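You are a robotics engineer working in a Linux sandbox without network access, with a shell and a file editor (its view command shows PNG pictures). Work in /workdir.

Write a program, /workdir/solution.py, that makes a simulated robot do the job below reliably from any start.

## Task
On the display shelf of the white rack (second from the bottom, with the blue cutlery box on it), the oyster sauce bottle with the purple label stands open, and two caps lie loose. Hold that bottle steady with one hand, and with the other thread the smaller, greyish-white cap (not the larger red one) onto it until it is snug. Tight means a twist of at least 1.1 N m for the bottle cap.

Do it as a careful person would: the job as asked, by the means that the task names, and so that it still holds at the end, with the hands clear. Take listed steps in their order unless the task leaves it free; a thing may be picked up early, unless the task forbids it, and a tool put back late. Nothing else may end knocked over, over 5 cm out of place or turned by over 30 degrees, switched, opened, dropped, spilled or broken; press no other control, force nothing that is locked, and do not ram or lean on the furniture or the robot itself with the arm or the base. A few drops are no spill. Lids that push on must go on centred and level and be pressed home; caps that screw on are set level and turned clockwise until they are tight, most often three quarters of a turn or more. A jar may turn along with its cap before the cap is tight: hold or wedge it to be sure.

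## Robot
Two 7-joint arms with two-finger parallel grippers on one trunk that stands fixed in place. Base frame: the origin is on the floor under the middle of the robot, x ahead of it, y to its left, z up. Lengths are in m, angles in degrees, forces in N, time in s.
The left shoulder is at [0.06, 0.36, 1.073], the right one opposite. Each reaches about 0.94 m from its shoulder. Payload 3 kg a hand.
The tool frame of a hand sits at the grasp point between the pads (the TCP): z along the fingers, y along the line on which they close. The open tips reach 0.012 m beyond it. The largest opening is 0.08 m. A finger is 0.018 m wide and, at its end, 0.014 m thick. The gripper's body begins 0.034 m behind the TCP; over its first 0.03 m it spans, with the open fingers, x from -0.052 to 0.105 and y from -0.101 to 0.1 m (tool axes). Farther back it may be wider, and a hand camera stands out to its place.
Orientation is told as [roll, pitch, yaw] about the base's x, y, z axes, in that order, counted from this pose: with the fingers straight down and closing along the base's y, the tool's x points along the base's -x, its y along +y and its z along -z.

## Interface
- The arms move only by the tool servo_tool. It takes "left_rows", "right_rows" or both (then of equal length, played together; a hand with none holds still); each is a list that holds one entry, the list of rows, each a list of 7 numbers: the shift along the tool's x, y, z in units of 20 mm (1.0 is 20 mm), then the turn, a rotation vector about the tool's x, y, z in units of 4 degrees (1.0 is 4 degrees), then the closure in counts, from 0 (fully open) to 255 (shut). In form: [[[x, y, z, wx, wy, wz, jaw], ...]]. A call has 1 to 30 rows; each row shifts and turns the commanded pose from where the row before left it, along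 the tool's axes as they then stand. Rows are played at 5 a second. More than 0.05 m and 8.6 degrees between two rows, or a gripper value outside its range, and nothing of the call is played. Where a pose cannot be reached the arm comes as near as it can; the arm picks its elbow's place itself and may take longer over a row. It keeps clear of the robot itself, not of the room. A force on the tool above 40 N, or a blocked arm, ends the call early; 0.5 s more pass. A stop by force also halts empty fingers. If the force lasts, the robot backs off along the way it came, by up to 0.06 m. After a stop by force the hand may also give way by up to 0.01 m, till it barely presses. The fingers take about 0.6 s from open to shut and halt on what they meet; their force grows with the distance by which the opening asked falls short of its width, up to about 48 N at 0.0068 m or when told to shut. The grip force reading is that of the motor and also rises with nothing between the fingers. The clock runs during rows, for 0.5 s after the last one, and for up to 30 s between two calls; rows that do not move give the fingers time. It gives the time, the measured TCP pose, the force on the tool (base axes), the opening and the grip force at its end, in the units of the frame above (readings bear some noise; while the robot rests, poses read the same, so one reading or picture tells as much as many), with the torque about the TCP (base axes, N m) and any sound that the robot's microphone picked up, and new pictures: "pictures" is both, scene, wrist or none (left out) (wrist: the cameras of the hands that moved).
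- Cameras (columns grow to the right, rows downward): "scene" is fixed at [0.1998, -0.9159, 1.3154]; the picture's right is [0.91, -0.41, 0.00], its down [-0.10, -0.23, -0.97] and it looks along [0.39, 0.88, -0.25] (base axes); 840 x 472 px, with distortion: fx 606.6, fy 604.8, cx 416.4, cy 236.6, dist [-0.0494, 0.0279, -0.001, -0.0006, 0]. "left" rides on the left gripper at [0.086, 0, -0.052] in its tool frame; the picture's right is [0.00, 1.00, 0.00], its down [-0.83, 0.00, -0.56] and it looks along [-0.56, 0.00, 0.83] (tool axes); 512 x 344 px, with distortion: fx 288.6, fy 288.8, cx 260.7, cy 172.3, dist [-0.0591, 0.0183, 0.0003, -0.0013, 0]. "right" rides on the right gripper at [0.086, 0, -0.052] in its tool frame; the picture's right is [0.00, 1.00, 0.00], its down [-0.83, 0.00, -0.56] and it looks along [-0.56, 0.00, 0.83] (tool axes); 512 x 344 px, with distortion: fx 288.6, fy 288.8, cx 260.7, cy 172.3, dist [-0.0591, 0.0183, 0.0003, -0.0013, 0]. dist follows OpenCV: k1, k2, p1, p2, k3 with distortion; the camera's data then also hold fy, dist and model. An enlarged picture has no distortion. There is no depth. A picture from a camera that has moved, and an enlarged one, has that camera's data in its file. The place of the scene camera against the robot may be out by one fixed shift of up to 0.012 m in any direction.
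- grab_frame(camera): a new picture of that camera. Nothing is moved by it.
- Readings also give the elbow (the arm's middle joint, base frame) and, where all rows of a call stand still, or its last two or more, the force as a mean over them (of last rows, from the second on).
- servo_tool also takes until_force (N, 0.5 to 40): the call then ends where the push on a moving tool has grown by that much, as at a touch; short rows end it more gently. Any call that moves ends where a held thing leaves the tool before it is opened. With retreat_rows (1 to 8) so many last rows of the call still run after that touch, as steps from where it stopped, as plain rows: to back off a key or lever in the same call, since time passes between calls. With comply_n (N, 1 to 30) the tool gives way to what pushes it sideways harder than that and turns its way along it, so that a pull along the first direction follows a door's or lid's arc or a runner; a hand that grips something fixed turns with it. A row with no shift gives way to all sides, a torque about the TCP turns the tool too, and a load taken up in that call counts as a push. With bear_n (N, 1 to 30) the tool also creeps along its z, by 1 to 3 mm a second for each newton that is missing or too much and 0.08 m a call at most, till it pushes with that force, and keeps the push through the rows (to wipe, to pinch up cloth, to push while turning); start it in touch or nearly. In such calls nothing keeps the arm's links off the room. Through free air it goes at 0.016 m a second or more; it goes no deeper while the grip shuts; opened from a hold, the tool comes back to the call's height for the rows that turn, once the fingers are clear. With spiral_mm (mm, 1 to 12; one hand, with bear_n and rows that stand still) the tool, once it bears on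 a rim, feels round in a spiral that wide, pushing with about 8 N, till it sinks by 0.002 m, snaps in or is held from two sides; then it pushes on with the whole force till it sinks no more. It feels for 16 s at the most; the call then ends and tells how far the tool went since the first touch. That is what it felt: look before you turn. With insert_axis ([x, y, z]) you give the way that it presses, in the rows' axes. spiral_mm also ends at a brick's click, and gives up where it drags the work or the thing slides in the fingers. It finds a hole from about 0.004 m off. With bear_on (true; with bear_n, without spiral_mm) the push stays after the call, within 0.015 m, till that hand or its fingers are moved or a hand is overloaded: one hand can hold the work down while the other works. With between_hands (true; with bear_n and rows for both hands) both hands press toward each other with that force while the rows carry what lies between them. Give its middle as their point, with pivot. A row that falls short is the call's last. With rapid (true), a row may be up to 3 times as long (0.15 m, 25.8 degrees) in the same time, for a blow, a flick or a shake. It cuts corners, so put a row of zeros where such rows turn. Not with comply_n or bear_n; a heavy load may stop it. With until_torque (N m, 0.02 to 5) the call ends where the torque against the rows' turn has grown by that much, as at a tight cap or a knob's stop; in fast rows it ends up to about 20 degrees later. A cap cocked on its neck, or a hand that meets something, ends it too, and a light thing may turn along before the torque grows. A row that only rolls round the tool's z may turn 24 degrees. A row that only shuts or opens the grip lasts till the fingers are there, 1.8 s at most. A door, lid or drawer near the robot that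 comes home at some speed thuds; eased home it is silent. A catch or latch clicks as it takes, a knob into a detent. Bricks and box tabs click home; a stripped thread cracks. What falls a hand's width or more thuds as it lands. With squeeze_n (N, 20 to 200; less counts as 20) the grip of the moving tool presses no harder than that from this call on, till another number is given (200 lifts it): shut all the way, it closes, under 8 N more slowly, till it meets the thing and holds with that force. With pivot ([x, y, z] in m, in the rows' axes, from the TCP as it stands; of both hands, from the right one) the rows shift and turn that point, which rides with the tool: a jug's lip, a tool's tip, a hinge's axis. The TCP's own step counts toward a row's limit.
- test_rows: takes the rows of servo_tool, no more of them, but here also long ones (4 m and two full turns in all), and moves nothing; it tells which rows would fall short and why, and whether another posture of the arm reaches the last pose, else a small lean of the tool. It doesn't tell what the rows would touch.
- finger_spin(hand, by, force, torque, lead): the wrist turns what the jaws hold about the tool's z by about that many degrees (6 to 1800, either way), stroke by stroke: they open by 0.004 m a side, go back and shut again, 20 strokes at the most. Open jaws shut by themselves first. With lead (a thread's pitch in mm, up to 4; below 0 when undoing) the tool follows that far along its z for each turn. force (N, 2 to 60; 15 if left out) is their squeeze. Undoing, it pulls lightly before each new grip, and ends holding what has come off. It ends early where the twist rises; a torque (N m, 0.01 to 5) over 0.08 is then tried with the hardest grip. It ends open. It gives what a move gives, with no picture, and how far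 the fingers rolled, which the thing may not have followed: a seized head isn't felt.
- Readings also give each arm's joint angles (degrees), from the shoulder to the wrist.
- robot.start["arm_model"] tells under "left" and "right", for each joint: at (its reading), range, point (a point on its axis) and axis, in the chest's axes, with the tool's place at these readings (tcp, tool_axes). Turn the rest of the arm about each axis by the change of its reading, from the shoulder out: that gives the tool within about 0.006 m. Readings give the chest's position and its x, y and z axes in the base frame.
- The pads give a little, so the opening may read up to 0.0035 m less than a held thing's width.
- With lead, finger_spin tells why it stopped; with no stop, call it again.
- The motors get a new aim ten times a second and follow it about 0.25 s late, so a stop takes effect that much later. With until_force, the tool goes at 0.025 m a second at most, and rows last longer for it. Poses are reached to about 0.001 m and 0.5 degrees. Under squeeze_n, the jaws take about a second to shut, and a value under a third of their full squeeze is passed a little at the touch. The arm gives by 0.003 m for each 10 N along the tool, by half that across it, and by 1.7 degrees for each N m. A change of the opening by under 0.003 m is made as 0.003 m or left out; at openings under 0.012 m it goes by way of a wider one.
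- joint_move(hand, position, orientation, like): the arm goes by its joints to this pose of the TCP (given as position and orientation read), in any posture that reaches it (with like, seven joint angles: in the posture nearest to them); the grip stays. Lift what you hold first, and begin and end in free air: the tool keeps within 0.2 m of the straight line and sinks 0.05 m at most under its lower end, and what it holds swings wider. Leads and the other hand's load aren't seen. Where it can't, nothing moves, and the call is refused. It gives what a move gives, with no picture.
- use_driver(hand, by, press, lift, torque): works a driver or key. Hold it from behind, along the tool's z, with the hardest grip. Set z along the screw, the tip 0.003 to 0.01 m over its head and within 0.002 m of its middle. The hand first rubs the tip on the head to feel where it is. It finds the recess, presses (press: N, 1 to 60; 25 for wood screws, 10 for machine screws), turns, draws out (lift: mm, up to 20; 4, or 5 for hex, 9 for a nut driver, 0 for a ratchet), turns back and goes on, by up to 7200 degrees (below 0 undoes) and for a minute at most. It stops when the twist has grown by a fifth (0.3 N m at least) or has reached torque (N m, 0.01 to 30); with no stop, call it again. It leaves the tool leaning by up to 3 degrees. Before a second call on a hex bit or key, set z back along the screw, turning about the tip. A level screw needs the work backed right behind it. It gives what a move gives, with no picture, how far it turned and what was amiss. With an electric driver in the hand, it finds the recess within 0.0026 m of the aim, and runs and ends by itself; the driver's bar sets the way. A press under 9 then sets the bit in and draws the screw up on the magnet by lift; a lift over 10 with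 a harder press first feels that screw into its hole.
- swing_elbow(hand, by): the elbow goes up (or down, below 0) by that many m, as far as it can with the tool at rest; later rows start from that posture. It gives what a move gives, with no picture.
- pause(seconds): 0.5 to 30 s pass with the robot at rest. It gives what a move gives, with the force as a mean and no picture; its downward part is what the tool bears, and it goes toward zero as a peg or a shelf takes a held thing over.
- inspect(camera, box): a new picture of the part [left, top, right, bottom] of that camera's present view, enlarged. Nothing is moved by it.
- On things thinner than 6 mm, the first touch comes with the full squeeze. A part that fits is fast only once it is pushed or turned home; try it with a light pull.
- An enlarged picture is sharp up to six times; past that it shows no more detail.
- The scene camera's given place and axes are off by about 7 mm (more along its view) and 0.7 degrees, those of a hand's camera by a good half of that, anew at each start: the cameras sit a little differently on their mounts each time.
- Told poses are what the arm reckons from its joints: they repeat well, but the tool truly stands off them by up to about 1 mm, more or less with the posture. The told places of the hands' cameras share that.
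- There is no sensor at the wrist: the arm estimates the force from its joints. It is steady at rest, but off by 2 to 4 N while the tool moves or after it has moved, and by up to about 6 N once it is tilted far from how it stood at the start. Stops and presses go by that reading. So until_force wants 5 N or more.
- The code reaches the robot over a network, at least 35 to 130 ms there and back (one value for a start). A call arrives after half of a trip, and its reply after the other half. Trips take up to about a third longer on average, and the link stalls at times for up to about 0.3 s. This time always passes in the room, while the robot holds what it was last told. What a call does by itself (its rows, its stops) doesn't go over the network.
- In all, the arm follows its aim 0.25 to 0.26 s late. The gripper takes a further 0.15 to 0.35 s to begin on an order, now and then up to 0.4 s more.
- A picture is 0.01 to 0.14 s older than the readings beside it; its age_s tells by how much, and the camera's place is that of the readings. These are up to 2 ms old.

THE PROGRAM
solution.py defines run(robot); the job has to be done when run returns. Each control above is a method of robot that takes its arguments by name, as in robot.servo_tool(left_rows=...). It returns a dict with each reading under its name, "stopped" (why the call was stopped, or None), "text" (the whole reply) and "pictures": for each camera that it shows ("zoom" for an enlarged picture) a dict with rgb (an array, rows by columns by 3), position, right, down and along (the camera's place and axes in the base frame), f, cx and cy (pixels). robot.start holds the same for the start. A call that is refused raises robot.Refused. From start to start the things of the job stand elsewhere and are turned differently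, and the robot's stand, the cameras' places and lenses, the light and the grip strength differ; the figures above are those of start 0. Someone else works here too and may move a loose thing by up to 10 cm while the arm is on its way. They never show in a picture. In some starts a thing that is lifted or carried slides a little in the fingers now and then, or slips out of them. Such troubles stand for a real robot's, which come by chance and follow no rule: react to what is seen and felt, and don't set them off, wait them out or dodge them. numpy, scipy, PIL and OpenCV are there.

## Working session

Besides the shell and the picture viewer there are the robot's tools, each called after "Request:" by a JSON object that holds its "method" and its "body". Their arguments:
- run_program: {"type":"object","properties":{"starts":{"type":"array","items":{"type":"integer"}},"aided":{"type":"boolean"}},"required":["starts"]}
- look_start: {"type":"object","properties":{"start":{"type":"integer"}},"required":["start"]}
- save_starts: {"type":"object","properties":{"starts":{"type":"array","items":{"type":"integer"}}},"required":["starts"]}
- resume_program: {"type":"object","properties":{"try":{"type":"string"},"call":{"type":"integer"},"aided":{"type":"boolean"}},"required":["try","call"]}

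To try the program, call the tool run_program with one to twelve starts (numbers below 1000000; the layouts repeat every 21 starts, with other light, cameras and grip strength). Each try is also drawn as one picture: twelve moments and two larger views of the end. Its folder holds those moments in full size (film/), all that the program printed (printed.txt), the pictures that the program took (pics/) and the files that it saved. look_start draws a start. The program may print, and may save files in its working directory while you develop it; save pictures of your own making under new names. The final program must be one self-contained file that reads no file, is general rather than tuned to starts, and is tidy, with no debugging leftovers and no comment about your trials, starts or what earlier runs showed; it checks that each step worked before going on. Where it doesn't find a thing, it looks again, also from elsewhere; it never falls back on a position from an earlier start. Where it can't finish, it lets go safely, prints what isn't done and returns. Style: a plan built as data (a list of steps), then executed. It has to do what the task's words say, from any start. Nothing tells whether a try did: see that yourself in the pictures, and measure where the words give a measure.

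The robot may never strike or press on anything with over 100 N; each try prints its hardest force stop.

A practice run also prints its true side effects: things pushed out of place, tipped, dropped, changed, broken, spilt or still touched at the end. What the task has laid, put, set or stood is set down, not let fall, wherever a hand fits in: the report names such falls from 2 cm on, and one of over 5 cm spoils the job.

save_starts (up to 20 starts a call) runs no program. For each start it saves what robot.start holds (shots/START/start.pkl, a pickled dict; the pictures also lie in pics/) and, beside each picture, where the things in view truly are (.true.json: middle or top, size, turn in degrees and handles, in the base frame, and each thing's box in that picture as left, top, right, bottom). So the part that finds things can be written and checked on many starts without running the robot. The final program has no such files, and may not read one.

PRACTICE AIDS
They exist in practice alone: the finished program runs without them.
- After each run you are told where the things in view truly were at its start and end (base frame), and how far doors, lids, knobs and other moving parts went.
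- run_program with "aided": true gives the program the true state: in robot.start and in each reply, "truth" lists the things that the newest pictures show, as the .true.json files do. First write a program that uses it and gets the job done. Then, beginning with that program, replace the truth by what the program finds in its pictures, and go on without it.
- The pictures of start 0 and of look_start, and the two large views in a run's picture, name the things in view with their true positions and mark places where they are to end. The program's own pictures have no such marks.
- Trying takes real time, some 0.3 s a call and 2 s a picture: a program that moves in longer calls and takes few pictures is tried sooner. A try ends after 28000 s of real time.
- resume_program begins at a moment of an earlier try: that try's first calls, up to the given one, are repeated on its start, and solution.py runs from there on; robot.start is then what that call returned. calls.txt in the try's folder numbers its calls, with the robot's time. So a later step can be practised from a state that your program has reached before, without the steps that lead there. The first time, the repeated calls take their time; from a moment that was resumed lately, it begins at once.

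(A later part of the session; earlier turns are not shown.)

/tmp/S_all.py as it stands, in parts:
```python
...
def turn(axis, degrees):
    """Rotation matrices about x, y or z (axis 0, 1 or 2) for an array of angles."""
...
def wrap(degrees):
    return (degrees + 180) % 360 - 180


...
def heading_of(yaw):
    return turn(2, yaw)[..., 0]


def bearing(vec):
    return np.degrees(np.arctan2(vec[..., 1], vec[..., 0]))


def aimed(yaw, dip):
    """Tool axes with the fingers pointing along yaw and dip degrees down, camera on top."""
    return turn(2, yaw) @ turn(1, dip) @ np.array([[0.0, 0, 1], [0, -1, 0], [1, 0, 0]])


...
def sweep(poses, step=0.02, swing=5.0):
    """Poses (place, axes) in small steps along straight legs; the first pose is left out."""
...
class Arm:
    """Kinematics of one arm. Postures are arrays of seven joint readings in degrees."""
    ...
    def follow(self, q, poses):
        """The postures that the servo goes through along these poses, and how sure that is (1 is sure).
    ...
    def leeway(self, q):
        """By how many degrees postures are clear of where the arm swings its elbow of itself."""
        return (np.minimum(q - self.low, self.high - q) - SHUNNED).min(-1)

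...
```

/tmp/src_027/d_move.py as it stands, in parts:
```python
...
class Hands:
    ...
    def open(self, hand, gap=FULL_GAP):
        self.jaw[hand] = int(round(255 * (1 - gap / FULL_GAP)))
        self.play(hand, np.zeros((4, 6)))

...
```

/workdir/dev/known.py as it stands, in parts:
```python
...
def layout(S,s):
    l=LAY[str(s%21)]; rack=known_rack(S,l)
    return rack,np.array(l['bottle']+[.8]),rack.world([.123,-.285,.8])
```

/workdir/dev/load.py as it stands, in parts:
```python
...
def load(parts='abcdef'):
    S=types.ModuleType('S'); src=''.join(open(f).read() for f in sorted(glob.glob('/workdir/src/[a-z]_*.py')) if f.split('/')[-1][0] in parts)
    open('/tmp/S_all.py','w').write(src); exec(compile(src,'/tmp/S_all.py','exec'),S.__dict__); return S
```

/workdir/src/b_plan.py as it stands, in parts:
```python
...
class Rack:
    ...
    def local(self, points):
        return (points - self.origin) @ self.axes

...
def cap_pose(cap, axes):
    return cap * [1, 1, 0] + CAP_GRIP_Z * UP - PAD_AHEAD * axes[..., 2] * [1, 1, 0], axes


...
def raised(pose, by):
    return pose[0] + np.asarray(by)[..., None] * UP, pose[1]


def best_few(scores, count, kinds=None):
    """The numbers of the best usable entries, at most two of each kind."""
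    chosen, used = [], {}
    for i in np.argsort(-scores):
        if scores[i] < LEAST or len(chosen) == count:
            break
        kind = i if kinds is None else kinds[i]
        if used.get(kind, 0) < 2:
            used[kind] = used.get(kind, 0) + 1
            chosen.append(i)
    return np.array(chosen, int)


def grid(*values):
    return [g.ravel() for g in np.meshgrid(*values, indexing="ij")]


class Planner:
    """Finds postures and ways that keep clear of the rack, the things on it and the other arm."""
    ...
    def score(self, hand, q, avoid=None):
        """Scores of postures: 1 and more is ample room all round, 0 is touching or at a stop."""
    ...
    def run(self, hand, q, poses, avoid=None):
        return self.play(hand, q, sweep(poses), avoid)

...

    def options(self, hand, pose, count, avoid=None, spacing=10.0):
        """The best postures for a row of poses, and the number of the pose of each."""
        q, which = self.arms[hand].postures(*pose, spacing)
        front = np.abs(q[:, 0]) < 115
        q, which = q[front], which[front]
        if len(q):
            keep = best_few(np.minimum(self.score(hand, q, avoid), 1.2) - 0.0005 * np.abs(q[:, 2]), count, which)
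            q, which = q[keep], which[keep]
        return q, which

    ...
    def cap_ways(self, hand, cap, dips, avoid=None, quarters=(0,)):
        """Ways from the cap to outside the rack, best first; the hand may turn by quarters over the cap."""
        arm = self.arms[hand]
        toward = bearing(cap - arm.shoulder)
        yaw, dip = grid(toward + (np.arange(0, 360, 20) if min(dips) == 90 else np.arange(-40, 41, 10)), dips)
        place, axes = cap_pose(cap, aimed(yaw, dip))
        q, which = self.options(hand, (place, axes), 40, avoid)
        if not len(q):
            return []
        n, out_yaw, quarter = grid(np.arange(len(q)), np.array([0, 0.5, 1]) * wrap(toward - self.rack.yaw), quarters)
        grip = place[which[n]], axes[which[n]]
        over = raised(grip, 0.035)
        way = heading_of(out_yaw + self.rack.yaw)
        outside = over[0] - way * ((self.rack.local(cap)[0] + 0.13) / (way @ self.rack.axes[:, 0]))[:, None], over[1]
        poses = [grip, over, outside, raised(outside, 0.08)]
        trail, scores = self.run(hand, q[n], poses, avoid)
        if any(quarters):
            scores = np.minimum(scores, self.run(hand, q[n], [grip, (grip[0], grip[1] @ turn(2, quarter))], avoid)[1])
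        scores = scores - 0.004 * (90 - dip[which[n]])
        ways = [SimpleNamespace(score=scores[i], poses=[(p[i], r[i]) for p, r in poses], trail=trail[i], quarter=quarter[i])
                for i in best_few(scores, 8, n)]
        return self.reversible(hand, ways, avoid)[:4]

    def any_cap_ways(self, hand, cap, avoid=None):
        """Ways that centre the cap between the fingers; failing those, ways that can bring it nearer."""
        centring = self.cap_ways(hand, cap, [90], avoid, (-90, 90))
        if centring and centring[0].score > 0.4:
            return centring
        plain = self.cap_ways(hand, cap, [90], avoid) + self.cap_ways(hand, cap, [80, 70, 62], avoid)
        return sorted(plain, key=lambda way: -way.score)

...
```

```bash
cd /workdir; cat src/c_see.py; cat dev/trace.py dev/mk.sh dev/tplan.py dev/pp.sh
```

```text
# ---------------------------------------------------------------- seeing
PAD_CORNER = np.array([0.0115, 0.048, -0.007])   # where an open finger's dark pad meets its white body
PAD_LENGTH = 0.014
TAG_HEIGHTS = (0.77, 1.217)    # heights at which the beams carry green price tags
POST_WIDTH = 0.04
CONE_HEIGHTS, CONE_RADII = (0.089, 0.155), (0.0273, 0.0165)   # the bottle's purple collar
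MOUTH_RADIUS = 0.0157
CAP_TOP = 0.184                # height of the capped bottle
TALLEST = 0.27                 # nothing on the shelf is taken to be taller
CAP_TINT = 0.056               # how much more lilac the cap is than the shelf


def blurred(image, sigma):
    return cv2.GaussianBlur(image, (0, 0), sigma)


def mean_seen(values, axis=-1, least=0.5):
    """The mean of the values that are not NaN; NaN where fewer than that share is left."""
    seen = np.isfinite(values)
    count = seen.sum(axis)
    total = np.where(seen, values, 0).sum(axis)
    return np.where(count >= max(1, least * values.shape[axis]), total / np.maximum(count, 1), np.nan)


def climb(score, guess, reach, rounds, count=9):
    """Searches ever finer grids round guess for the best score; gives that place and its score."""
    best, reach = np.array(guess, float), np.array(reach, float)
    for _ in range(rounds):
        tries = best + np.stack(grid(*[np.linspace(-r, r, count) for r in reach]), -1)
        scores = np.nan_to_num(score(tries), nan=-1e9)
        best, reach, count = tries[scores.argmax()], reach * 2.6 / (count - 1), 7
    return best, scores.max()


class View:
    """One picture, its camera and the colour measures taken from it."""

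    def __init__(self, picture, shift=(0, 0, 0), fingers=True):
        self.axes = np.stack([picture[k] for k in ("right", "down", "along")], -1)
        self.place = np.array(picture["position"]) + self.axes @ shift
        self.focus = np.array([picture["f"], picture.get("fy", picture["f"])])
        self.centre = np.array([picture["cx"], picture["cy"]])
        self.dist = np.array(picture.get("dist", np.zeros(5)), float)
        self.fingers = fingers
        self.rgb = picture["rgb"].astype(np.float32)
        red, green, blue = np.moveaxis(blurred(self.rgb, 0.8), -1, 0)
        light = (red + green + blue) / 3 + 12
        self.light = np.log(light)
        self.redder, self.bluer = (red - green) / light, (blue - green) / light
        self.lilac = 0.9 * self.bluer + 0.35 * self.redder
        self.purple = np.clip(np.minimum(self.redder, self.bluer) - 0.03, 0, 0.17) / 0.17
        self.glassy = 1.4 - 1.4 * blue / (ndimage.maximum_filter(blue, 21) + 6)   # brown glass passes no blue
        self.tagged = (green > 0.9 * red) & (green - np.minimum(red, blue) > 0.33 * light) & (green > 1.1 * blue) & (green > 45)

    def pixels(self, points):
        x, y, z = np.moveaxis((points - self.place) @ self.axes, -1, 0)
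        z = np.where(z > np.maximum(0.02, 0.6 * np.hypot(x, y)), z, np.nan)
        x, y = x / z, y / z
        k1, k2, p1, p2, _ = self.dist
        r2 = x * x + y * y
        bulge = 1 + k1 * r2 + k2 * r2 * r2
        return self.centre + self.focus * np.stack([x * bulge + 2 * p1 * x * y + p2 * (r2 + 2 * x * x),
                                                    y * bulge + 2 * p2 * x * y + p1 * (r2 + 2 * y * y)], -1)

    def rays(self, pixels):
        flat = (np.asarray(pixels, float) - self.centre) / self.focus
        flat = cv2.undistortPoints(flat.reshape(-1, 1, 2), np.eye(3), self.dist)[:, 0]
        return np.column_stack([flat, np.ones(len(flat))]) @ self.axes.T

    def at(self, image, pixels):
        column, row = np.moveaxis(np.nan_to_num(pixels, nan=-9), -1, 0)
        return ndimage.map_coordinates(image, [row, column], order=1, cval=np.nan)

    def sample(self, image, points):
        """The image's values at these points of the room; NaN outside it and behind the open fingers."""
        pixels = self.pixels(points)
        values = self.at(image, pixels)
        if self.fingers:
            across, down = np.moveaxis((pixels - self.centre) / self.focus, -1, 0)
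            values[(down > 0.24) & (np.abs(across) > 0.3) & (np.abs(across) < 0.45 + 1.1 * down)] = np.nan
        return values


def mount_shift(picture, pose):
    """How far a hand's camera sits off its told place, in its own axes, judged by the open fingers."""
    view = View(picture)
    edges = ([(t * UP, Y) for t in np.linspace(0.002, PAD_LENGTH - 0.002, 12)]
             + [(-t * X, Y) for t in np.linspace(0.002, 0.012, 10)]
             + [(PAD_LENGTH * UP + t * Y, -np.sign(t) * UP) for t in (-0.003, -0.002, -0.001, 0.001, 0.0015, 0.002)])
    points, lighter = np.array([np.array([PAD_CORNER + p, way]) * [1, side, 1]
                                for p, way in edges for side in (1, -1)]).swapaxes(0, 1) @ pose[1].T

    def contrast(tries, width):
        moved = pose[0] + points - (tries @ view.axes.T)[:, None]
        light, dark = [view.at(view.light, view.pixels(moved + w * lighter)) for w in (width, -width)]
        return np.nan_to_num(np.minimum(light - dark, 1.0), nan=0.4).mean(-1)

    shift, _ = climb(lambda tries: contrast(tries, 0.0015), [0, 0, 0], [0.01, 0.01, 0.017], 2, 21)
    shift, score = climb(lambda tries: contrast(tries, 0.0004), shift, [0.0015, 0.004, 0.004], 4, 13)
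    return shift if score > 0.3 else np.zeros(3)


def find_yaw(views):
    """The way that the rack's depth runs, from the long level edges of its shelves."""
    x, y = np.meshgrid(np.arange(0.1, 1.3, 0.003), np.arange(-1.0, 1.0, 0.003), indexing="ij")
    yaws = np.arange(-75, 75, 0.25)
    lined = np.zeros(len(yaws))
    for view in views:
        slope = np.stack(np.gradient(view.sample(view.light, np.stack([x, y, SHELF_Z + 0 * x], -1))), -1)
        steep = np.nan_to_num(np.linalg.norm(slope, axis=-1)) > 0.03
        places, ways = np.column_stack([x[steep], y[steep]]), unit(slope[steep])
        for i, normal in enumerate(heading_of(yaws)[:, :2]):
            lined[i] += (np.bincount((places @ normal / 0.003 + 600).astype(int), (ways @ normal) ** 5) ** 2).sum()
    return yaws[ndimage.gaussian_filter1d(lined, 1.5).argmax()]


def find_front(views, yaw):
    """The distance of the rack's front, from the green and yellow price tags on its beams."""
    fronts = np.arange(0.25, 1.2, 0.002)[:, None]
    votes = np.zeros(len(fronts))
    for view in views:
        patches, _ = ndimage.label(ndimage.maximum_filter(view.tagged, 7))
        cut = np.concatenate([patches[0], patches[-1], patches[:, 0], patches[:, -1]])
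        pixels = np.argwhere(view.tagged & ~np.isin(patches, cut))[:, ::-1]
        if len(pixels) > 20:
            rays = view.rays(pixels[::len(pixels) // 400 + 1])
            gap, ahead = fronts - heading_of(yaw) @ view.place, rays @ heading_of(yaw)
            length = np.hypot(ahead, rays[:, 2])
            for z in TAG_HEIGHTS:
                miss = (gap * rays[:, 2] - (z - view.place[2]) * ahead) / length
                near = np.exp(-(miss / (0.008 + 0.016 * ahead / length)) ** 2)
                votes += np.where((gap > 0.05) & (ahead > 0), near, 0).mean(-1)
    return fronts[votes.argmax(), 0] if votes.max() > 0.6 else None


def find_left_post(views, yaw, front):
    """How far to the left the bay ends, from the slots in the two front posts."""
    z, v = np.meshgrid(np.arange(0.6, 1.3, 0.0025), np.arange(-1.4, 1.4, 0.0025), indexing="ij")
    spots = np.stack([front + 0 * v, v, z], -1) @ turn(2, yaw).T
    slotted = 0
    for view in views:
        face = view.sample(view.light, spots)
        plain = np.nan_to_num(face).astype(np.float32)
        slots = np.minimum(*[cv2.morphologyEx(plain, cv2.MORPH_BLACKHAT, np.ones(size)) for size in ((17, 1), (1, 5))])
        slots = np.where(np.isfinite(face), np.minimum(slots, 0.15), np.nan)
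        slots = mean_seen(slots.reshape(-1, 20, slots.shape[1]), 1, 0.9)
        seen = np.isfinite(slots)
        slots = np.where(seen, ndimage.uniform_filter1d(np.nan_to_num(slots), 12), 9)
        lower = np.take_along_axis(np.sort(slots, 0), seen.sum(0)[None] // 3, 0)[0]
        slotted = slotted + np.where(seen.sum(0) >= 4, lower, 0)
    both = slotted + np.interp(v[0] - BAY_WIDTH - POST_WIDTH, v[0], slotted)
    middle = v[0] - (BAY_WIDTH + POST_WIDTH) / 2
    both = np.where(np.abs(middle) < 0.6, both, 0)
    return v[0, both.argmax()] - POST_WIDTH / 2 if both.max() > 0.025 else None


def flanks(heights, radii):
    """Points on a round thing's sides with their outward normals, in the axes sideways, toward the eye, up."""
    return [(side * r * X + z * UP, side * X) for z, r in zip(heights, radii) for side in (1, -1)]


def near_arc(height, radius, outward):
    return [(radius * way + height * UP, 1.3 * outward) for way in heading_of(np.linspace(45, 135, 9))]


def far_arc(height, radius):
    return [(radius * way + height * UP, way + 0.5 * abs(way[1]) * UP) for way in heading_of(np.linspace(180, 360, 16))]


COLLAR_SIDES = np.array(flanks(*[np.interp(np.linspace(0.06, 0.94, 9), (0, 1), ends) for ends in (CONE_HEIGHTS, CONE_RADII)]))
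COLLAR_HEMS = np.array(near_arc(CONE_HEIGHTS[0], CONE_RADII[0], -UP) + near_arc(CONE_HEIGHTS[1], CONE_RADII[1], UP))
RIM = np.array(far_arc(BOTTLE_HEIGHT, MOUTH_RADIUS) + flanks([0.176, 0.179], [MOUTH_RADIUS] * 2))
CAP_EDGE = np.array(far_arc(CAP_TOP, CAP_RADIUS - 0.001) + flanks([0.174, 0.18], [CAP_RADIUS] * 2)
                    + near_arc(CAP_TOP - CAP_HEIGHT, CAP_RADIUS, -UP))


def outlines(view, mouths, ups, capped):
    """For bottles with these mouths and axes: each image that shows an edge, its points, normals and weight."""
    sideways = unit(np.cross(view.place - mouths, ups))
    axes = np.stack([sideways, np.cross(ups, sideways), ups + 0 * sideways], -2)
    feet = (mouths - BOTTLE_HEIGHT * ups)[..., None, :]
    parts = [(view.purple, COLLAR_SIDES, 0.3), (view.purple, COLLAR_HEMS, 1),
             (-view.glassy, CAP_EDGE, 1) if capped else (view.glassy, RIM, 1)]
    return [(image, feet + edge[:, 0] @ axes, edge[:, 1] @ axes, weight) for image, edge, weight in parts]


def bottle_match(views, mouths, ups, capped):
    """How well bottles with these mouths and axes fit the pictures; 1 is a clear outline all round."""
    matches = []
    for view in views:
        reach = 0.002 + 0.008 * np.linalg.norm(view.place - mouths, axis=-1)[:, None, None]
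        steps = [view.sample(image, points - reach * normals) - view.sample(image, points + reach * normals)
                 for image, points, normals, _ in outlines(view, mouths, ups, capped)]
        matches.append(mean_seen(np.clip(np.concatenate(steps, -1), -0.3, 1), least=0.4))
    return np.nan_to_num(mean_seen(np.array(matches), 0, 0.3))


def fit_bottle(views, mouth, up, doubts, capped):
    """The bottle's mouth and axis from the exact edges of its outline, given them within a few mm.

    The doubts tell how far off may be: its place, its height, its tilt and the pictures' columns.
    """
    doubts = np.repeat(doubts, [2, 1, 2, 1])
    change = np.zeros(6)

    def placed(view, change):
        return outlines(view, mouth + change[:3], unit(up + [*change[3:5], 0]), capped)

    for reach in (0.006, 0.004, 0.003):
        edges = []
        for view in views:
            steps = np.linspace(-1, 1, 31) * (reach + 0.006 * np.linalg.norm(view.place - mouth))
            for image, points, normals, trust in placed(view, change):
                profile = view.sample(image, points[:, None] + steps[:, None] * normals[:, None])
                fall = np.maximum(-np.gradient(np.nan_to_num(profile), axis=-1), 0) ** 2 + 1e-12
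                edge = points + (fall @ steps / fall.sum(-1))[:, None] * normals
                pixels = view.pixels(edge)
                across = unit(view.pixels(edge + 0.001 * normals) - pixels)
                weight = np.clip(profile[:, :5].mean(-1) - profile[:, -5:].mean(-1), 0, 1) * np.isfinite(profile).all(-1)
                edges.append((pixels, across * trust * weight[:, None]))

        def misses(change):
            seen = [view.pixels(points) + [change[5], 0] for view in views for _, points, _, _ in placed(view, change)]
            off = [((now - pixels) * across).sum(-1) for now, (pixels, across) in zip(seen, edges)]
            return np.nan_to_num(np.concatenate(off + [change / doubts]))

        change = optimize.least_squares(misses, change, x_scale=doubts, loss="soft_l1", f_scale=1.5, max_nfev=12).x
    return mouth + change[:3], unit(up + [*change[3:5], 0])


def best_bottle(views, mouths, ups, capped, least):
    """Which of these mouths and axes the bottle has; None if none matches that well."""
    collar = [view.sample(view.purple, mouths - 0.042 * ups + 0.018 * unit((view.place - mouths) * [1, 1, 0]))
              for view in views]
    likely = np.nan_to_num(mean_seen(np.array(collar), 0, 0.3)) > least / 2
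    mouths, ups = mouths[likely], ups[likely]
    matches = bottle_match(views, mouths, ups, capped) if likely.any() else np.zeros(1)
    return (mouths[matches.argmax()], ups[matches.argmax()]) if matches.max() > least else None


def find_bottle(views, rack, capped=False):
    """The foot of the bottle that stands on the shelf, or None."""
    u, v = grid(np.arange(0, BAY_DEPTH, 0.003), np.arange(-BAY_WIDTH, 0, 0.003))
    mouths = rack.world(np.column_stack([u, v, SHELF_Z + BOTTLE_HEIGHT + 0 * u]))
    rough = best_bottle(views, mouths, np.tile(UP, (len(u), 1)), capped, 0.3)
    return rough and fit_bottle(views, *rough, (0.02, 0.0002, 0.0002, 0.01), capped)[0] * [1, 1, 0] + SHELF_Z * UP


def find_held_bottle(views, grip, mouth, capped):
    """The mouth and axis of the bottle that is held at the point grip with its mouth about there, or None."""
    span = np.arange(-0.036, 0.037, 0.003)
    mouths = mouth + np.column_stack(grid(span, span, span[:-6]))
    rough = best_bottle(views, mouths, unit(mouths - grip), capped, 0.2)
    return rough and fit_bottle(views, *rough, (0.02, 0.01, 0.1, 5.0), capped)


def plain_pixels(view, rack):
    """The pixels that are neither much darker than the shelf nor strongly coloured."""
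    u, v = grid(np.arange(0.01, BAY_DEPTH, 0.02), np.arange(-BAY_WIDTH, 0, 0.02))
    shelf = view.pixels(rack.world(np.column_stack([u, v, SHELF_Z + 0 * u])))
    light, redder, bluer = [blurred(image, 1.2) - np.nanmedian(view.at(image, shelf))
                            for image in (view.light, view.redder, view.bluer)]
    return (np.abs(redder) < 0.13) & (bluer > -0.12) & (bluer < 0.26) & (light > -0.75)


def things_in(view, rack):
    """The pixels that show something other than bare shelf or wall."""
    tint = blurred(view.lilac, 1.6)
    tinted = tint - ndimage.median_filter(tint[:, ::4], (1, 25)).repeat(4, 1)[:, :tint.shape[1]] > 0.6 * CAP_TINT
    edged = np.abs(np.gradient(blurred(view.light, 1.2), axis=1)) > 0.045
    things = (tinted | edged | ~plain_pixels(view, rack)).astype(np.uint8)
    return cv2.morphologyEx(cv2.morphologyEx(things, cv2.MORPH_CLOSE, np.ones((5, 9))), cv2.MORPH_OPEN, np.ones((5, 5)))


def find_clutter(views, rack, foot):
    """The cells of the bay that other things than the bottle may fill."""
    cells = rack.cells()
    points = rack.world(cells)
    seen, filled, other = np.zeros((3,) + rack.GRID_SHAPE)
    for view in views:
        eye = rack.local(view.place)
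        entry = eye + (cells - eye) * (eye[0] / (eye[0] - cells[..., :1]))
        through_bay = (entry[..., 1] < -0.01) & (entry[..., 1] > 0.01 - BAY_WIDTH) & (entry[..., 2] < CEILING_Z - 0.01)
        thing = np.where(through_bay, view.sample(things_in(view, rack).astype(np.float32), points), np.nan)
        rays = unit(points - view.place)
        for centre, radius in zip(*bottle_balls(foot)):
            thing[(np.linalg.norm(np.cross(centre - view.place, rays), axis=-1) < radius + 0.016) & (thing > 0)] = 2
        seen, filled, other = seen + (thing >= 0), filled + (thing > 0.7), other + (np.abs(thing - 1) < 0.3)
    taken = (other > 0) & (seen - filled <= (seen >= 5)) & (cells[..., 0] > 0.01) & (cells[..., 2] < SHELF_Z + TALLEST)
    taken &= np.linalg.norm((points - foot)[..., :2], axis=-1) > 0.04
    standing = ndimage.binary_opening(taken[:, :, :4].any(-1), np.ones((2, 2)))
    for level in (2, 1, 0):
        taken[:, :, level] |= taken[:, :, level + 1]
    return np.logical_and.accumulate(taken, -1) & standing[..., None]


def find_cap(views, rack, near=None):
    """The place of the grey cap on the shelf, or None. It is a disc more lilac than the shelf all round it."""
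    cell = 0.003 if near is None else 0.0015
    low, high = ([-0.02, -BAY_WIDTH], [BAY_DEPTH, 0]) if near is None else rack.local(near)[:2] + [[-0.16], [0.16]]
    local = np.stack(np.meshgrid(*map(np.arange, low, high, [cell] * 2), SHELF_Z + CAP_HEIGHT / 2, indexing="ij"), -1)[:, :, 0]
    spots = rack.world(local)
    steps = np.arange(-round(0.04 / cell), round(0.04 / cell) + 1) * cell
    radius, angle = np.hypot(steps, steps[:, None]), np.arctan2(steps, steps[:, None])
    ring = (radius > CAP_RADIUS + 0.004) & (radius < CAP_RADIUS + 0.017)
    shapes = [radius < CAP_RADIUS] + [ring & (np.cos(angle - way) > 0.5) for way in np.arange(6) * np.pi / 3]
    votes = np.zeros(spots.shape[:2])
    for view in views:
        plain = ndimage.minimum_filter(plain_pixels(view, rack), 5).astype(np.float32)
        plain = np.nan_to_num(view.sample(plain, spots)) * (local[..., 0] > 0.01)
        tint = np.nan_to_num(view.sample(view.lilac, spots))
        share, total = [np.array([cv2.filter2D(image, -1, shape / shape.sum(), borderType=cv2.BORDER_CONSTANT)
                                  for shape in shapes]) for image in (plain, plain * tint)]
        tints = np.where(share > 0.5, total / np.maximum(share, 0.5), np.nan)
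        rises = np.where(share[0] > 0.75, tints[0] - tints[1:], np.nan) / CAP_TINT
        match = mean_seen(np.minimum(rises, 2.4 - rises), 0) - (np.fmax.reduce(rises) - np.fmin.reduce(rises)) / 2
        votes += np.nan_to_num(np.maximum(match, -0.2))
    votes = blurred(votes, 0.002 / cell)
    best = np.unravel_index(votes.argmax(), votes.shape)
    return spots[best] * [1, 1, 0] + SHELF_Z * UP if votes[best] > 0.3 + 0.1 * len(views) else None


# ======== dev only
import pickle, time, sys, faulthandler
faulthandler.dump_traceback_later(1800,exit=True,file=open('watchdog.txt','w'))
np.set_printoptions(suppress=True,linewidth=200,precision=4)
_CALLS=open('calls.pkl','wb'); _LOG=open('log.txt','w'); _J=[None]; _last=[None]
def _log(*a): print(*a,file=_LOG,flush=True)
def _truth(H,name):
    t=[t for t in H.now.get('truth',[]) if t['name']==name and t['centre'][2]<1.15]
    return t[0] if t else None
def _tr(H):
    b,c=_truth(H,'oyster sauce bottle'),_truth(H,'bottle cap')
    return 'b %s c %s'%(b and (b['centre'],b['yaw'],b['tilt']),c and (c['centre'],c['yaw'],c['tilt']))
_call=Hands.call; _n=[0]
def call(self,control,**a):
    before={h:(self.posture(h),self.pose(h)) for h in OTHER}
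    r=_call(self,control,**a); _n[0]+=1; J=_J[0]
    pickle.dump((_n[0],control,a,before,{h:(self.posture(h),self.pose(h)) for h in OTHER},r['stopped']),_CALLS); _CALLS.flush()
    h=a.get('hand') or a.get('camera') or ('left' if 'left_rows' in a else 'right')
    opts={k:v for k,v in a.items() if k not in('left_rows','right_rows','hand','camera','position','orientation','like')}
    extra=''
    if h in OTHER:
        if J and J.planner: extra=' sc %.2f'%J.planner.score(h,self.posture(h),J.planner.body(OTHER[h],self.posture(OTHER[h])))
        if 'like' in a:
            dev=np.abs(self.posture(h)-a['like']).max(); extra+=' qdev %.0f'%dev
            if dev>10: extra+=' like %s got %s'%(np.round(a['like']),self.posture(h).round())
        _log('%3d t%.0f %s %s%s'%(_n[0],self.now['clock'],control[:5],h[0],opts or ''),self.pose(h)[0],'gap %.4f/%.4f g%.0f'%(self.gap(h),self.gap(OTHER[h]),self.now[h+'_grip_force']),'F',np.array(self.now[h+'_contact_force']),'Tz %.2f/%.2f'%(self.torque(h)[2],self.torque(OTHER[h])[2]),'q7 %.0f'%self.posture(h)[6]+extra,_tr(self),(r['stopped'] or '')[:70],*[l[:120] for l in r['text'].split('\n') if 'reach' in l or 'sound' in l or 'heard' in l])
    return r
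Hands.call=call
def _keep(name,x): pickle.dump(x,open(name+'.pkl','wb'))
def _wrap(name,action):
    def f(job):
        _J[0]=job; _log('==',name); t=time.process_time()
        try: action(job)
        except Trouble as e: _log('!! TROUBLE',e); raise
        finally:
            if action is Job.survey and job.foot is not None: _log('   rack',job.rack.yaw,job.rack.origin@job.rack.axes,'foot',job.foot,'cap',job.cap)
            if action is Job.take_places and job.team: T=job.team; _keep('team%d'%job.surveys,T); _log('   team',T.worker,'%.2f'%T.score,T.bench,'carry %.2f dip %d legs %d entry %.2f cap %.2f q %d'%(T.carry.score,T.carry.dip,len(T.carry.poses),T.carry.entry.score,T.cap.score,T.cap.quarter))
            if action is Job.reach_bottle: _log('   foot',job.foot)
            _log('   cpu %.1f'%(time.process_time()-t))
    return f
WORK=[(n,_wrap(n,a),g) for n,a,g in WORK]; TIDYING=[(n,_wrap(n,a),g) for n,a,g in TIDYING]
def _spy(name,show):
    fn=globals()[name]
    def f(*a,**k):
        r=fn(*a,**k); _log('   '+name,None if r is None else show(r)); return r
    globals()[name]=f
_spy('find_bottle',lambda r:r); _spy('find_cap',lambda r:r); _spy('find_held_bottle',lambda r:(r[0],np.degrees(r[1][:2]).round(1)))
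_fc=find_clutter
def find_clutter(views,rack,foot):
    r=_fc(views,rack,foot); J=_J[0]
    pickle.dump(dict(taken=np.packbits(r),yaw=rack.yaw,origin=rack.origin,foot=foot,cap=J.cap,shifts=J.shifts,truth=J.hands.now.get('truth'),q={h:J.hands.posture(h) for h in OTHER}),open('survey%d.pkl'%J.surveys,'wb')); return r
_tw=Job.twist
def twist(self):
    r=_tw(self); _log('   twist %.2f'%r); return r
Job.twist=twist
#!/bin/bash
# usage: mk.sh [dev files...]
cd /workdir; cat src/[a-e]_*.py > solution.py; for f in "$@"; do cat dev/$f >> solution.py; done; python3 -c "import ast;ast.parse(open('/workdir/solution.py').read())"
import time,sys,pickle,numpy as np
from load import load; from known import *
S=load('ab'); args=sys.argv[1:]
if args and args[0]=='back': S.lifted_off=lambda p:S.backed(p,.1); args=args[1:]
for s in (map(int,args) if args else range(21)):
    st=pickle.load(open(f'../shots/{s}/start.pkl','rb'))
    arms={h:S.Arm(h,st) for h in S.OTHER}; rack,foot,cap=layout(S,s); P=S.Planner(arms,rack); out=[]; T=None
    for k in range(3):
        t=time.time(); T=P.teamwork(foot,cap,T); out.append('%s %.0fs'%(T and '%.2f'%T.score,time.time()-t))
        if T and T.score>.5: break
    if T is None: print(s,'NONE',out,flush=True); continue
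    w=T.worker; hb=P.body(T.holder,T.hold.trail[0]); av=S.joined(hb,S.bottle_balls(T.bench)); sc=P.screwing(w,T.bench,hb)[0]; c=P.any_cap_ways(w,cap,av)[0]
    t=time.time(); R=[P.route(w,a,b,av) for a,b in((T.carry.away[-1],c.trail[-1]),(c.trail[-1],sc.q),(sc.q,T.carry.away[-1]))]
    print(s,w[0],' '.join(out),T.bench.round(2),'carry %.2f dip %d legs %d hold %.2f screw %.2f cap %.2f q %d'%(T.carry.score,T.carry.dip,len(T.carry.poses),T.hold.score,sc.score,c.score,c.quarter),'routes',[r and len(r) for r in R],'%.0fs'%(time.time()-t),flush=True)
#!/bin/bash
# usage: pp.sh script "args A" "args B"
cd /workdir/dev; OMP_NUM_THREADS=1 python3 $1 $2 > /tmp/p1.txt 2>&1 & OMP_NUM_THREADS=1 python3 $1 $3 > /tmp/p2.txt 2>&1; wait; cat /tmp/p1.txt /tmp/p2.txt
```

```bash
cd /workdir; cat dev/t13.py dev/known.py dev/load.py; cat > dev/t18.py <<'E'
import time,sys,pickle,numpy as np
from load import load; from known import *
np.set_printoptions(suppress=True,linewidth=200,precision=2)
S=load('ab')
for s in map(int,sys.argv[1:]):
    st=pickle.load(open(f'../shots/{s}/start.pkl','rb'))
    arms={h:S.Arm(h,st) for h in S.OTHER}; rack,foot,cap=layout(S,s); P=S.Planner(arms,rack)
    for h in arms:
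        t=time.time(); W=P.any_cap_ways(h,cap)
        print(s,h,cap,rack.local(cap),[(round(w.score,2),int(w.quarter),round(w.poses[0][1][2,2],2)) for w in W[:4]],'%.1fs'%(time.time()-t))
E
cd dev; python3 t18.py 2 9 13 14 18
```

```text
import time,sys,pickle,numpy as np
from load import load; from known import *
np.set_printoptions(suppress=True,linewidth=200,precision=2)
S=load('ab')
st=pickle.load(open('../shots/0/start.pkl','rb')); arms={h:S.Arm(h,st) for h in S.OTHER}
s=int(sys.argv[1]); h=sys.argv[2]; rack,foot,cap=layout(S,s); P=S.Planner(arms,rack); arm=arms[h]
ext=P.extend
def e(hand,ways,feet,yaws,count,to_go=0.):
    r=ext(hand,ways,feet,yaws,count,to_go)
    if r:
        print(len(ways),'->',len(r),'kinds',len({w.kind for w in r}),'best %.2f'%max(w.score for w in r))
        for w in sorted(r,key=lambda w:-w.score+2*rack.local(w.foot)[0])[:2]: print('   %.2f'%w.score,rack.local(w.foot)[:2],'yaw %.0f->%.0f dip %d'%(S.bearing(w.poses[0][1][:,2])-rack.yaw,w.yaw-rack.yaw,w.dip),w.trail[0].round(),w.trail[-1].round())
    else: print(len(ways),'-> 0')
    return r
P.extend=e
X=P.exits(h,foot); print(len(X))
import json, pickle, numpy as np
LAY=json.load(open('/workdir/dev/layouts.json'))
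LAY['14'].update(capv=0.13,bottle=[0.819,-0.136]); LAY['10'].update(bottle=[0.819,0.035])
def known_rack(S,l):
    rack=S.Rack(l['yaw'],l['front'],l['capv']+0.285)
    c=rack.cells(); u,v,z=c[...,0],c[...,1]+0.285,c[...,2]
    t=(np.abs(u-.189)<.145)&(np.abs(v-.246)<.058)&(z<.878)
    a,b=np.array([.29,-.095]),np.array([.185,-.3]); p=np.stack([u,v],-1); s=np.clip((p-a)@(b-a)/((b-a)@(b-a)),0,1)
    t|=(np.linalg.norm(p-a-s[...,None]*(b-a),axis=-1)<.035)&(z<.868)
    for x,y,r,h in [(.153,-.406,.032,.1),(.161,-.479,.037,.147),(.164,-.545,.03,.11),(.26,-.7,.055,.23),(.073,-.28,.03,.022)]:
        t|=(np.hypot(u-x,v-y)<r)&(z<.8+h)
    rack.fill(t,rack.world([.123,-.285,.8])); return rack
def layout(S,s):
    l=LAY[str(s%21)]; rack=known_rack(S,l)
    return rack,np.array(l['bottle']+[.8]),rack.world([.123,-.285,.8])
import glob,types,sys
def load(parts='abcdef'):
    S=types.ModuleType('S'); src=''.join(open(f).read() for f in sorted(glob.glob('/workdir/src/[a-z]_*.py')) if f.split('/')[-1][0] in parts)
    open('/tmp/S_all.py','w').write(src); exec(compile(src,'/tmp/S_all.py','exec'),S.__dict__); return S
2 left [ 0.6  -0.49  0.8 ] [ 0.12 -0.28  0.8 ] [] 0.0s
2 right [ 0.6  -0.49  0.8 ] [ 0.12 -0.28  0.8 ] [(np.float64(0.33), 0, np.float64(-0.94)), (np.float64(0.33), 0, np.float64(-0.94))] 0.5s
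9 left [ 0.71 -0.38  0.8 ] [ 0.12 -0.28  0.8 ] [] 0.0s
9 right [ 0.71 -0.38  0.8 ] [ 0.12 -0.28  0.8 ] [(np.float64(0.78), 90, np.float64(-1.0)), (np.float64(0.78), 90, np.float64(-1.0)), (np.float64(0.78), 90, np.float64(-1.0)), (np.float64(0.78), 90, np.float64(-1.0))] 0.3s
13 left [ 0.6  -0.56  0.8 ] [ 0.12 -0.28  0.8 ] [] 0.0s
13 right [ 0.6  -0.56  0.8 ] [ 0.12 -0.28  0.8 ] [(np.float64(0.69), -90, np.float64(-1.0)), (np.float64(0.69), 90, np.float64(-1.0)), (np.float64(0.69), -90, np.float64(-1.0)), (np.float64(0.69), -90, np.float64(-1.0))] 0.3s
14 left [0.57 0.13 0.8 ] [ 0.12 -0.28  0.8 ] [(np.float64(0.44), 0, np.float64(-0.94)), (np.float64(0.35), 0, np.float64(-0.88))] 0.4s
14 right [0.57 0.13 0.8 ] [ 0.12 -0.28  0.8 ] [(np.float64(0.78), 90, np.float64(-1.0)), (np.float64(0.78), 90, np.float64(-1.0)), (np.float64(0.78), 90, np.float64(-1.0)), (np.float64(0.78), 90, np.float64(-1.0))] 0.3s
18 left [0.62 0.18 0.8 ] [ 0.12 -0.28  0.8 ] [(np.float64(0.5), 0, np.float64(-0.94)), (np.float64(0.46), 0, np.float64(-0.98)), (np.float64(0.41), 0, np.float64(-0.94)), (np.float64(0.38), 0, np.float64(-1.0))] 0.6s
18 right [0.62 0.18 0.8 ] [ 0.12 -0.28  0.8 ] [(np.float64(0.78), 90, np.float64(-1.0)), (np.float64(0.78), 90, np.float64(-1.0)), (np.float64(0.78), 90, np.float64(-1.0)), (np.float64(0.78), 90, np.float64(-1.0))] 0.4s
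```

```bash
cd /workdir/dev; cat > t19.py <<'E'
import time,sys,pickle,numpy as np
from load import load; from known import *
np.set_printoptions(suppress=True,linewidth=200,precision=2)
S=load('ab')
s=int(sys.argv[1]); h=sys.argv[2]
st=pickle.load(open(f'../shots/{s}/start.pkl','rb'))
arms={h:S.Arm(h,st) for h in S.OTHER}; rack,foot,cap=layout(S,s); P=S.Planner(arms,rack)
rv=P.reversible
def r(hand,ways,avoid=None):
    f=[w.score for w in ways]; o=rv(hand,ways,avoid)
    for w,a in zip(ways,f): print('%.2f -> %.2f'%(a,w.score),w.quarter,w.trail[0].round(),w.trail[-1].round(),'leeway %.0f %.0f'%(arms[hand].leeway(w.trail).min(),arms[hand].leeway(w.trail[0])))
    return o
P.reversible=r
P.cap_ways(h,cap,[90],None,(-90,90))
E
python3 t19.py 2 right
```

```text
0.57 -> -0.91 90 [  26.   34.  -38.  124.   37.   35. -185.] [  54.  -25.  -51.  160.  -30.   41. -117.] leeway -6 24
```

```bash
cd /workdir/dev; cat > t20.py <<'E'
import time,sys,pickle,numpy as np
from load import load; from known import *
np.set_printoptions(suppress=True,linewidth=200,precision=2)
S=load('ab')
s=int(sys.argv[1]); hand=sys.argv[2]
st=pickle.load(open(f'../shots/{s}/start.pkl','rb'))
arms={h:S.Arm(h,st) for h in S.OTHER}; rack,foot,cap=layout(S,s); self=P=S.Planner(arms,rack); arm=arms[hand]
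globals().update({k:v for k,v in vars(S).items() if not k.startswith('__')})
avoid=None; dips=[90]; quarters=(-90,90)
toward = bearing(cap - arm.shoulder)
yaw, dip = grid(toward + np.arange(0, 360, 20), dips)
place, axes = cap_pose(cap, aimed(yaw, dip))
q, which = self.options(hand, (place, axes), 40, avoid)
print(len(q))
n, out_yaw = grid(np.arange(len(q)), np.array([0, 0.5, 1]) * wrap(toward - self.rack.yaw))
grip = place[which[n]], axes[which[n]]
over = raised(grip, 0.035)
way = heading_of(out_yaw + self.rack.yaw)
outside = over[0] - way * ((self.rack.local(cap)[0] + 0.13) / (way @ self.rack.axes[:, 0]))[:, None], over[1]
poses = [grip, over, outside, raised(outside, 0.08)]
trail, scores = self.run(hand, q[n], poses, avoid)
_,sure=arm.follow(q[n],sweep(poses)); sc=P.score(hand,trail)
qs=[self.run(hand, q[n], [grip, (grip[0], grip[1] @ turn(2, k))], avoid)[1] for k in quarters]
for i in range(0,len(n),3): print('%.2f'%scores[i],'sure %.2f'%sure[i],'min sc %.2f at %d'%(sc[i].min(),sc[i].argmin()),'sc0 %.2f'%sc[i,0],'q %.2f %.2f'%(qs[0][i],qs[1][i]),q[n[i]].round(),trail[i,-1].round())
E
python3 t20.py 2 right
```

```text
32
-0.03 sure 2.01 min sc -0.12 at 21 sc0 0.71 q 0.60 -4.18 [ 41.  43. -53. 122.  54.  43.  85.] [ 128.   35. -114.  158.   45.   48.  109.]
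-0.02 sure 2.01 min sc -0.12 at 21 sc0 0.71 q 0.60 -2.60 [ 41.  43. -53. 122.  54.  43.  65.] [ 128.   35. -114.  158.   45.   48.   89.]
-0.78 sure 2.27 min sc -0.77 at 18 sc0 0.71 q 0.60 -5.93 [ 41.  43. -53. 122.  54.  43. 105.] [ 124.   41. -110.  157.   51.   52.  125.]
-0.02 sure 2.01 min sc -0.12 at 21 sc0 0.71 q 0.60 -1.06 [ 41.  43. -53. 122.  54.  43.  45.] [ 128.   35. -114.  158.   45.   48.   69.]
-0.02 sure 2.01 min sc -0.12 at 21 sc0 0.71 q 0.60 0.78 [ 41.  43. -53. 122.  54.  43.   5.] [ 128.   35. -114.  158.   45.   48.   29.]
-0.02 sure 2.01 min sc -0.12 at 21 sc0 0.71 q -0.79 0.78 [  41.   43.  -53.  122.   54.   43. -135.] [ 128.   35. -114.  158.   45.   48. -111.]
-0.02 sure 2.01 min sc -0.12 at 21 sc0 0.71 q 0.60 0.78 [ 41.  43. -53. 122.  54.  43. -55.] [ 128.   35. -114.  158.   45.   48.  -31.]
-0.02 sure 2.01 min sc -0.12 at 21 sc0 0.71 q 0.60 0.78 [ 41.  43. -53. 122.  54.  43. -15.] [ 128.   35. -114.  158.   45.   48.    9.]
-0.02 sure 2.01 min sc -0.12 at 21 sc0 0.71 q 0.60 0.78 [ 41.  43. -53. 122.  54.  43. -95.] [ 128.   35. -114.  158.   45.   48.  -71.]
-0.02 sure 2.01 min sc -0.12 at 21 sc0 0.71 q -1.96 0.78 [  41.   43.  -53.  122.   54.   43. -155.] [ 128.   35. -114.  158.   45.   48. -131.]
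-0.02 sure 2.01 min sc -0.12 at 21 sc0 0.71 q -3.01 0.78 [  41.   43.  -53.  122.   54.   43. -195.] [ 128.   35. -114.  158.   45.   48. -171.]
-0.02 sure 2.01 min sc -0.12 at 21 sc0 0.71 q 0.60 0.78 [ 41.  43. -53. 122.  54.  43. -35.] [ 128.   35. -114.  158.   45.   48.  -11.]
-0.02 sure 2.01 min sc -0.12 at 21 sc0 0.71 q 0.60 0.60 [ 41.  43. -53. 122.  54.  43.  25.] [ 128.   35. -114.  158.   45.   48.   49.]
-0.02 sure 2.01 min sc -0.12 at 21 sc0 0.71 q -2.62 0.78 [  41.   43.  -53.  122.   54.   43. -175.] [ 128.   35. -114.  158.   45.   48. -151.]
-0.02 sure 2.01 min sc -0.12 at 21 sc0 0.71 q 0.60 0.78 [  41.   43.  -53.  122.   54.   43. -115.] [ 128.   35. -114.  158.   45.   48.  -91.]
-0.02 sure 2.01 min sc -0.12 at 21 sc0 0.71 q 0.60 0.78 [ 41.  43. -53. 122.  54.  43. -75.] [ 128.   35. -114.  158.   45.   48.  -51.]
-0.57 sure 6.53 min sc -0.62 at 21 sc0 0.71 q -3.66 0.78 [  56.   71.  -75.  119.   80.   68. -165.] [ 115.   66. -102.  155.   69.   73. -147.]
-0.57 sure 6.53 min sc -0.62 at 21 sc0 0.71 q -2.29 0.78 [  56.   71.  -75.  119.   80.   68. -145.] [ 115.   66. -102.  155.   69.   73. -127.]
-0.57 sure 6.53 min sc -0.62 at 21 sc0 0.71 q 0.78 -4.11 [ 56.  71. -75. 119.  80.  68.  75.] [ 115.   66. -102.  155.   69.   73.   93.]
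-0.57 sure 6.53 min sc -0.62 at 21 sc0 0.71 q 0.78 -5.90 [ 56.  71. -75. 119.  80.  68.  95.] [ 115.   66. -102.  155.   69.   73.  113.]
-0.57 sure 6.53 min sc -0.62 at 21 sc0 0.71 q 0.78 0.78 [ 56.  71. -75. 119.  80.  68.  15.] [ 115.   66. -102.  155.   69.   73.   33.]
-0.57 sure 6.53 min sc -0.62 at 21 sc0 0.71 q 0.78 -2.37 [ 56.  71. -75. 119.  80.  68.  55.] [ 115.   66. -102.  155.   69.   73.   73.]
-0.57 sure 6.53 min sc -0.62 at 21 sc0 0.71 q 0.78 0.78 [ 56.  71. -75. 119.  80.  68. -85.] [ 115.   66. -102.  155.   69.   73.  -67.]
-0.57 sure 6.53 min sc -0.62 at 21 sc0 0.71 q 0.78 0.78 [ 56.  71. -75. 119.  80.  68. -25.] [ 115.   66. -102.  155.   69.   73.   -7.]
-0.57 sure 6.53 min sc -0.62 at 21 sc0 0.71 q 0.78 -0.66 [ 56.  71. -75. 119.  80.  68.  35.] [ 115.   66. -102.  155.   69.   73.   53.]
-0.57 sure 6.53 min sc -0.62 at 21 sc0 0.71 q 0.78 0.78 [ 56.  71. -75. 119.  80.  68.  -5.] [ 115.   66. -102.  155.   69.   73.   13.]
-0.57 sure 6.53 min sc -0.62 at 21 sc0 0.71 q 0.78 0.78 [  56.   71.  -75.  119.   80.   68. -105.] [ 115.   66. -102.  155.   69.   73.  -87.]
-0.57 sure 6.53 min sc -0.62 at 21 sc0 0.71 q 0.78 0.78 [ 56.  71. -75. 119.  80.  68. -65.] [ 115.   66. -102.  155.   69.   73.  -47.]
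-0.57 sure 6.53 min sc -0.62 at 21 sc0 0.71 q 0.78 0.78 [ 56.  71. -75. 119.  80.  68. -45.] [ 115.   66. -102.  155.   69.   73.  -27.]
-0.57 sure 6.53 min sc -0.62 at 21 sc0 0.71 q -0.63 0.78 [  56.   71.  -75.  119.   80.   68. -125.] [ 115.   66. -102.  155.   69.   73. -107.]
-0.57 sure 6.53 min sc -0.62 at 21 sc0 0.71 q -3.99 0.78 [  56.   71.  -75.  119.   80.   68. -185.] [ 115.   66. -102.  155.   69.   73. -167.]
0.58 sure 0.66 min sc 0.48 at 0 sc0 0.48 q -2.78 0.57 [  26.   34.  -38.  124.   37.   35. -185.] [  54.  -25.  -51.  160.  -30.   41. -117.]
```

```bash
cd /workdir; python3 - <<'E'
import re
p='src/b_plan.py'; s=open(p).read()
s=s.replace('''def best_few(scores, count, kinds=None):
    """The numbers of the best usable entries, at most two of each kind."""''','''def best_few(scores, count, kinds=None, each=2):
    """The numbers of the best usable entries, only a few of each kind."""''')
s=s.replace("if used.get(kind, 0) < 2:","if used.get(kind, 0) < each:")
s=s.replace("def options(self, hand, pose, count, avoid=None, spacing=10.0):","def options(self, hand, pose, count, avoid=None, spacing=10.0, each=2):")
s=s.replace("- 0.0005 * np.abs(q[:, 2]), count, which)","- 0.0005 * np.abs(q[:, 2]), count, which, each)")
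s=s.replace("q, which = self.options(hand, (place, axes), 40, avoid)","q, which = self.options(hand, (place, axes), 60, avoid, each=4)")
s=s.replace("np.arange(0, 360, 20) if min(dips)","np.arange(0, 360, 24) if min(dips)")
s=s.replace("np.array([0, 0.5, 1]) * wrap(toward - self.rack.yaw), quarters)","[0, -20, 20, -40, 40], quarters)")
s=s.replace("scores = scores - 0.004 * (90 - dip[which[n]])","scores = scores - 0.004 * (90 - dip[which[n]]) - 0.001 * np.abs(out_yaw)")
s=s.replace("for i in best_few(scores, 8, n)]","for i in best_few(scores, 12, n)]")
open(p,'w').write(s)
E
cd dev; sed -i 's/round(w.score,2)/round(float(w.score),2)/; s/round(w.poses\[0\]\[1\]\[2,2\],2)/round(float(w.poses[0][1][2,2]),2)/; s/print(s,h,cap,rack.local(cap),/print(s,h,/; s/W\[:4\]/W[:2]/' t18.py; python3 t18.py $(seq 0 20)
```

```text
0 left [(0.8, 0, -0.88), (0.8, 0, -0.88)] 0.1s
0 right [] 0.0s
1 left [(0.78, -90, -1.0), (0.78, -90, -1.0)] 0.7s
1 right [(0.78, 90, -1.0), (0.78, 90, -1.0)] 0.7s
2 left [] 0.0s
2 right [(0.76, 90, -1.0), (0.76, 90, -1.0)] 0.5s
3 left [] 0.0s
3 right [(0.78, 90, -1.0), (0.78, -90, -1.0)] 0.6s
4 left [(0.78, 90, -1.0), (0.78, -90, -1.0)] 0.9s
4 right [(0.78, -90, -1.0), (0.78, 90, -1.0)] 0.6s
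5 left [(0.83, 0, -0.94), (0.83, 0, -0.94)] 0.3s
5 right [(0.78, -90, -1.0), (0.78, 90, -1.0)] 0.7s
6 left [(0.82, 0, -0.98), (0.81, 0, -0.94)] 1.3s
6 right [(0.76, 90, -1.0), (0.76, 90, -1.0)] 0.8s
7 left [] 0.0s
7 right [(0.78, 90, -1.0), (0.78, -90, -1.0)] 0.6s
8 left [(0.78, -90, -1.0), (0.78, -90, -1.0)] 0.7s
8 right [(0.78, -90, -1.0), (0.78, -90, -1.0)] 0.6s
9 left [] 0.0s
9 right [(0.78, -90, -1.0), (0.78, 90, -1.0)] 0.5s
10 left [(0.78, -90, -1.0), (0.78, -90, -1.0)] 0.9s
10 right [(0.78, 90, -1.0), (0.78, 90, -1.0)] 0.8s
11 left [(0.83, 0, -0.94), (0.82, 0, -0.94)] 0.2s
11 right [(0.83, 0, -0.94), (0.83, 0, -0.94)] 0.2s
12 left [(0.78, -90, -1.0), (0.78, -90, -1.0)] 0.6s
12 right [(0.78, 90, -1.0), (0.78, 90, -1.0)] 0.7s
13 left [] 0.0s
13 right [(0.76, -90, -1.0), (0.76, -90, -1.0)] 0.6s
14 left [(0.82, 0, -0.98), (0.81, 0, -0.94)] 1.3s
14 right [(0.76, 90, -1.0), (0.76, 90, -1.0)] 0.7s
15 left [(0.78, -90, -1.0), (0.78, -90, -1.0)] 0.8s
15 right [(0.65, 90, -1.0), (0.65, 90, -1.0)] 0.7s
16 left [(0.78, -90, -1.0), (0.78, -90, -1.0)] 0.8s
16 right [(0.78, 90, -1.0), (0.78, 90, -1.0)] 0.8s
17 left [(0.78, -90, -1.0), (0.78, -90, -1.0)] 0.7s
17 right [(0.78, 90, -1.0), (0.78, 90, -1.0)] 0.6s
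18 left [(0.48, -90, -1.0), (0.22, 90, -1.0)] 0.7s
18 right [(0.78, 90, -1.0), (0.78, 90, -1.0)] 0.7s
19 left [(0.78, -90, -1.0), (0.78, -90, -1.0)] 0.9s
19 right [(0.78, 90, -1.0), (0.78, 90, -1.0)] 0.9s
20 left [(0.83, 0, -0.94), (0.82, 0, -0.94)] 0.2s
20 right [(0.83, 0, -0.94), (0.83, 0, -0.94)] 0.2s
```

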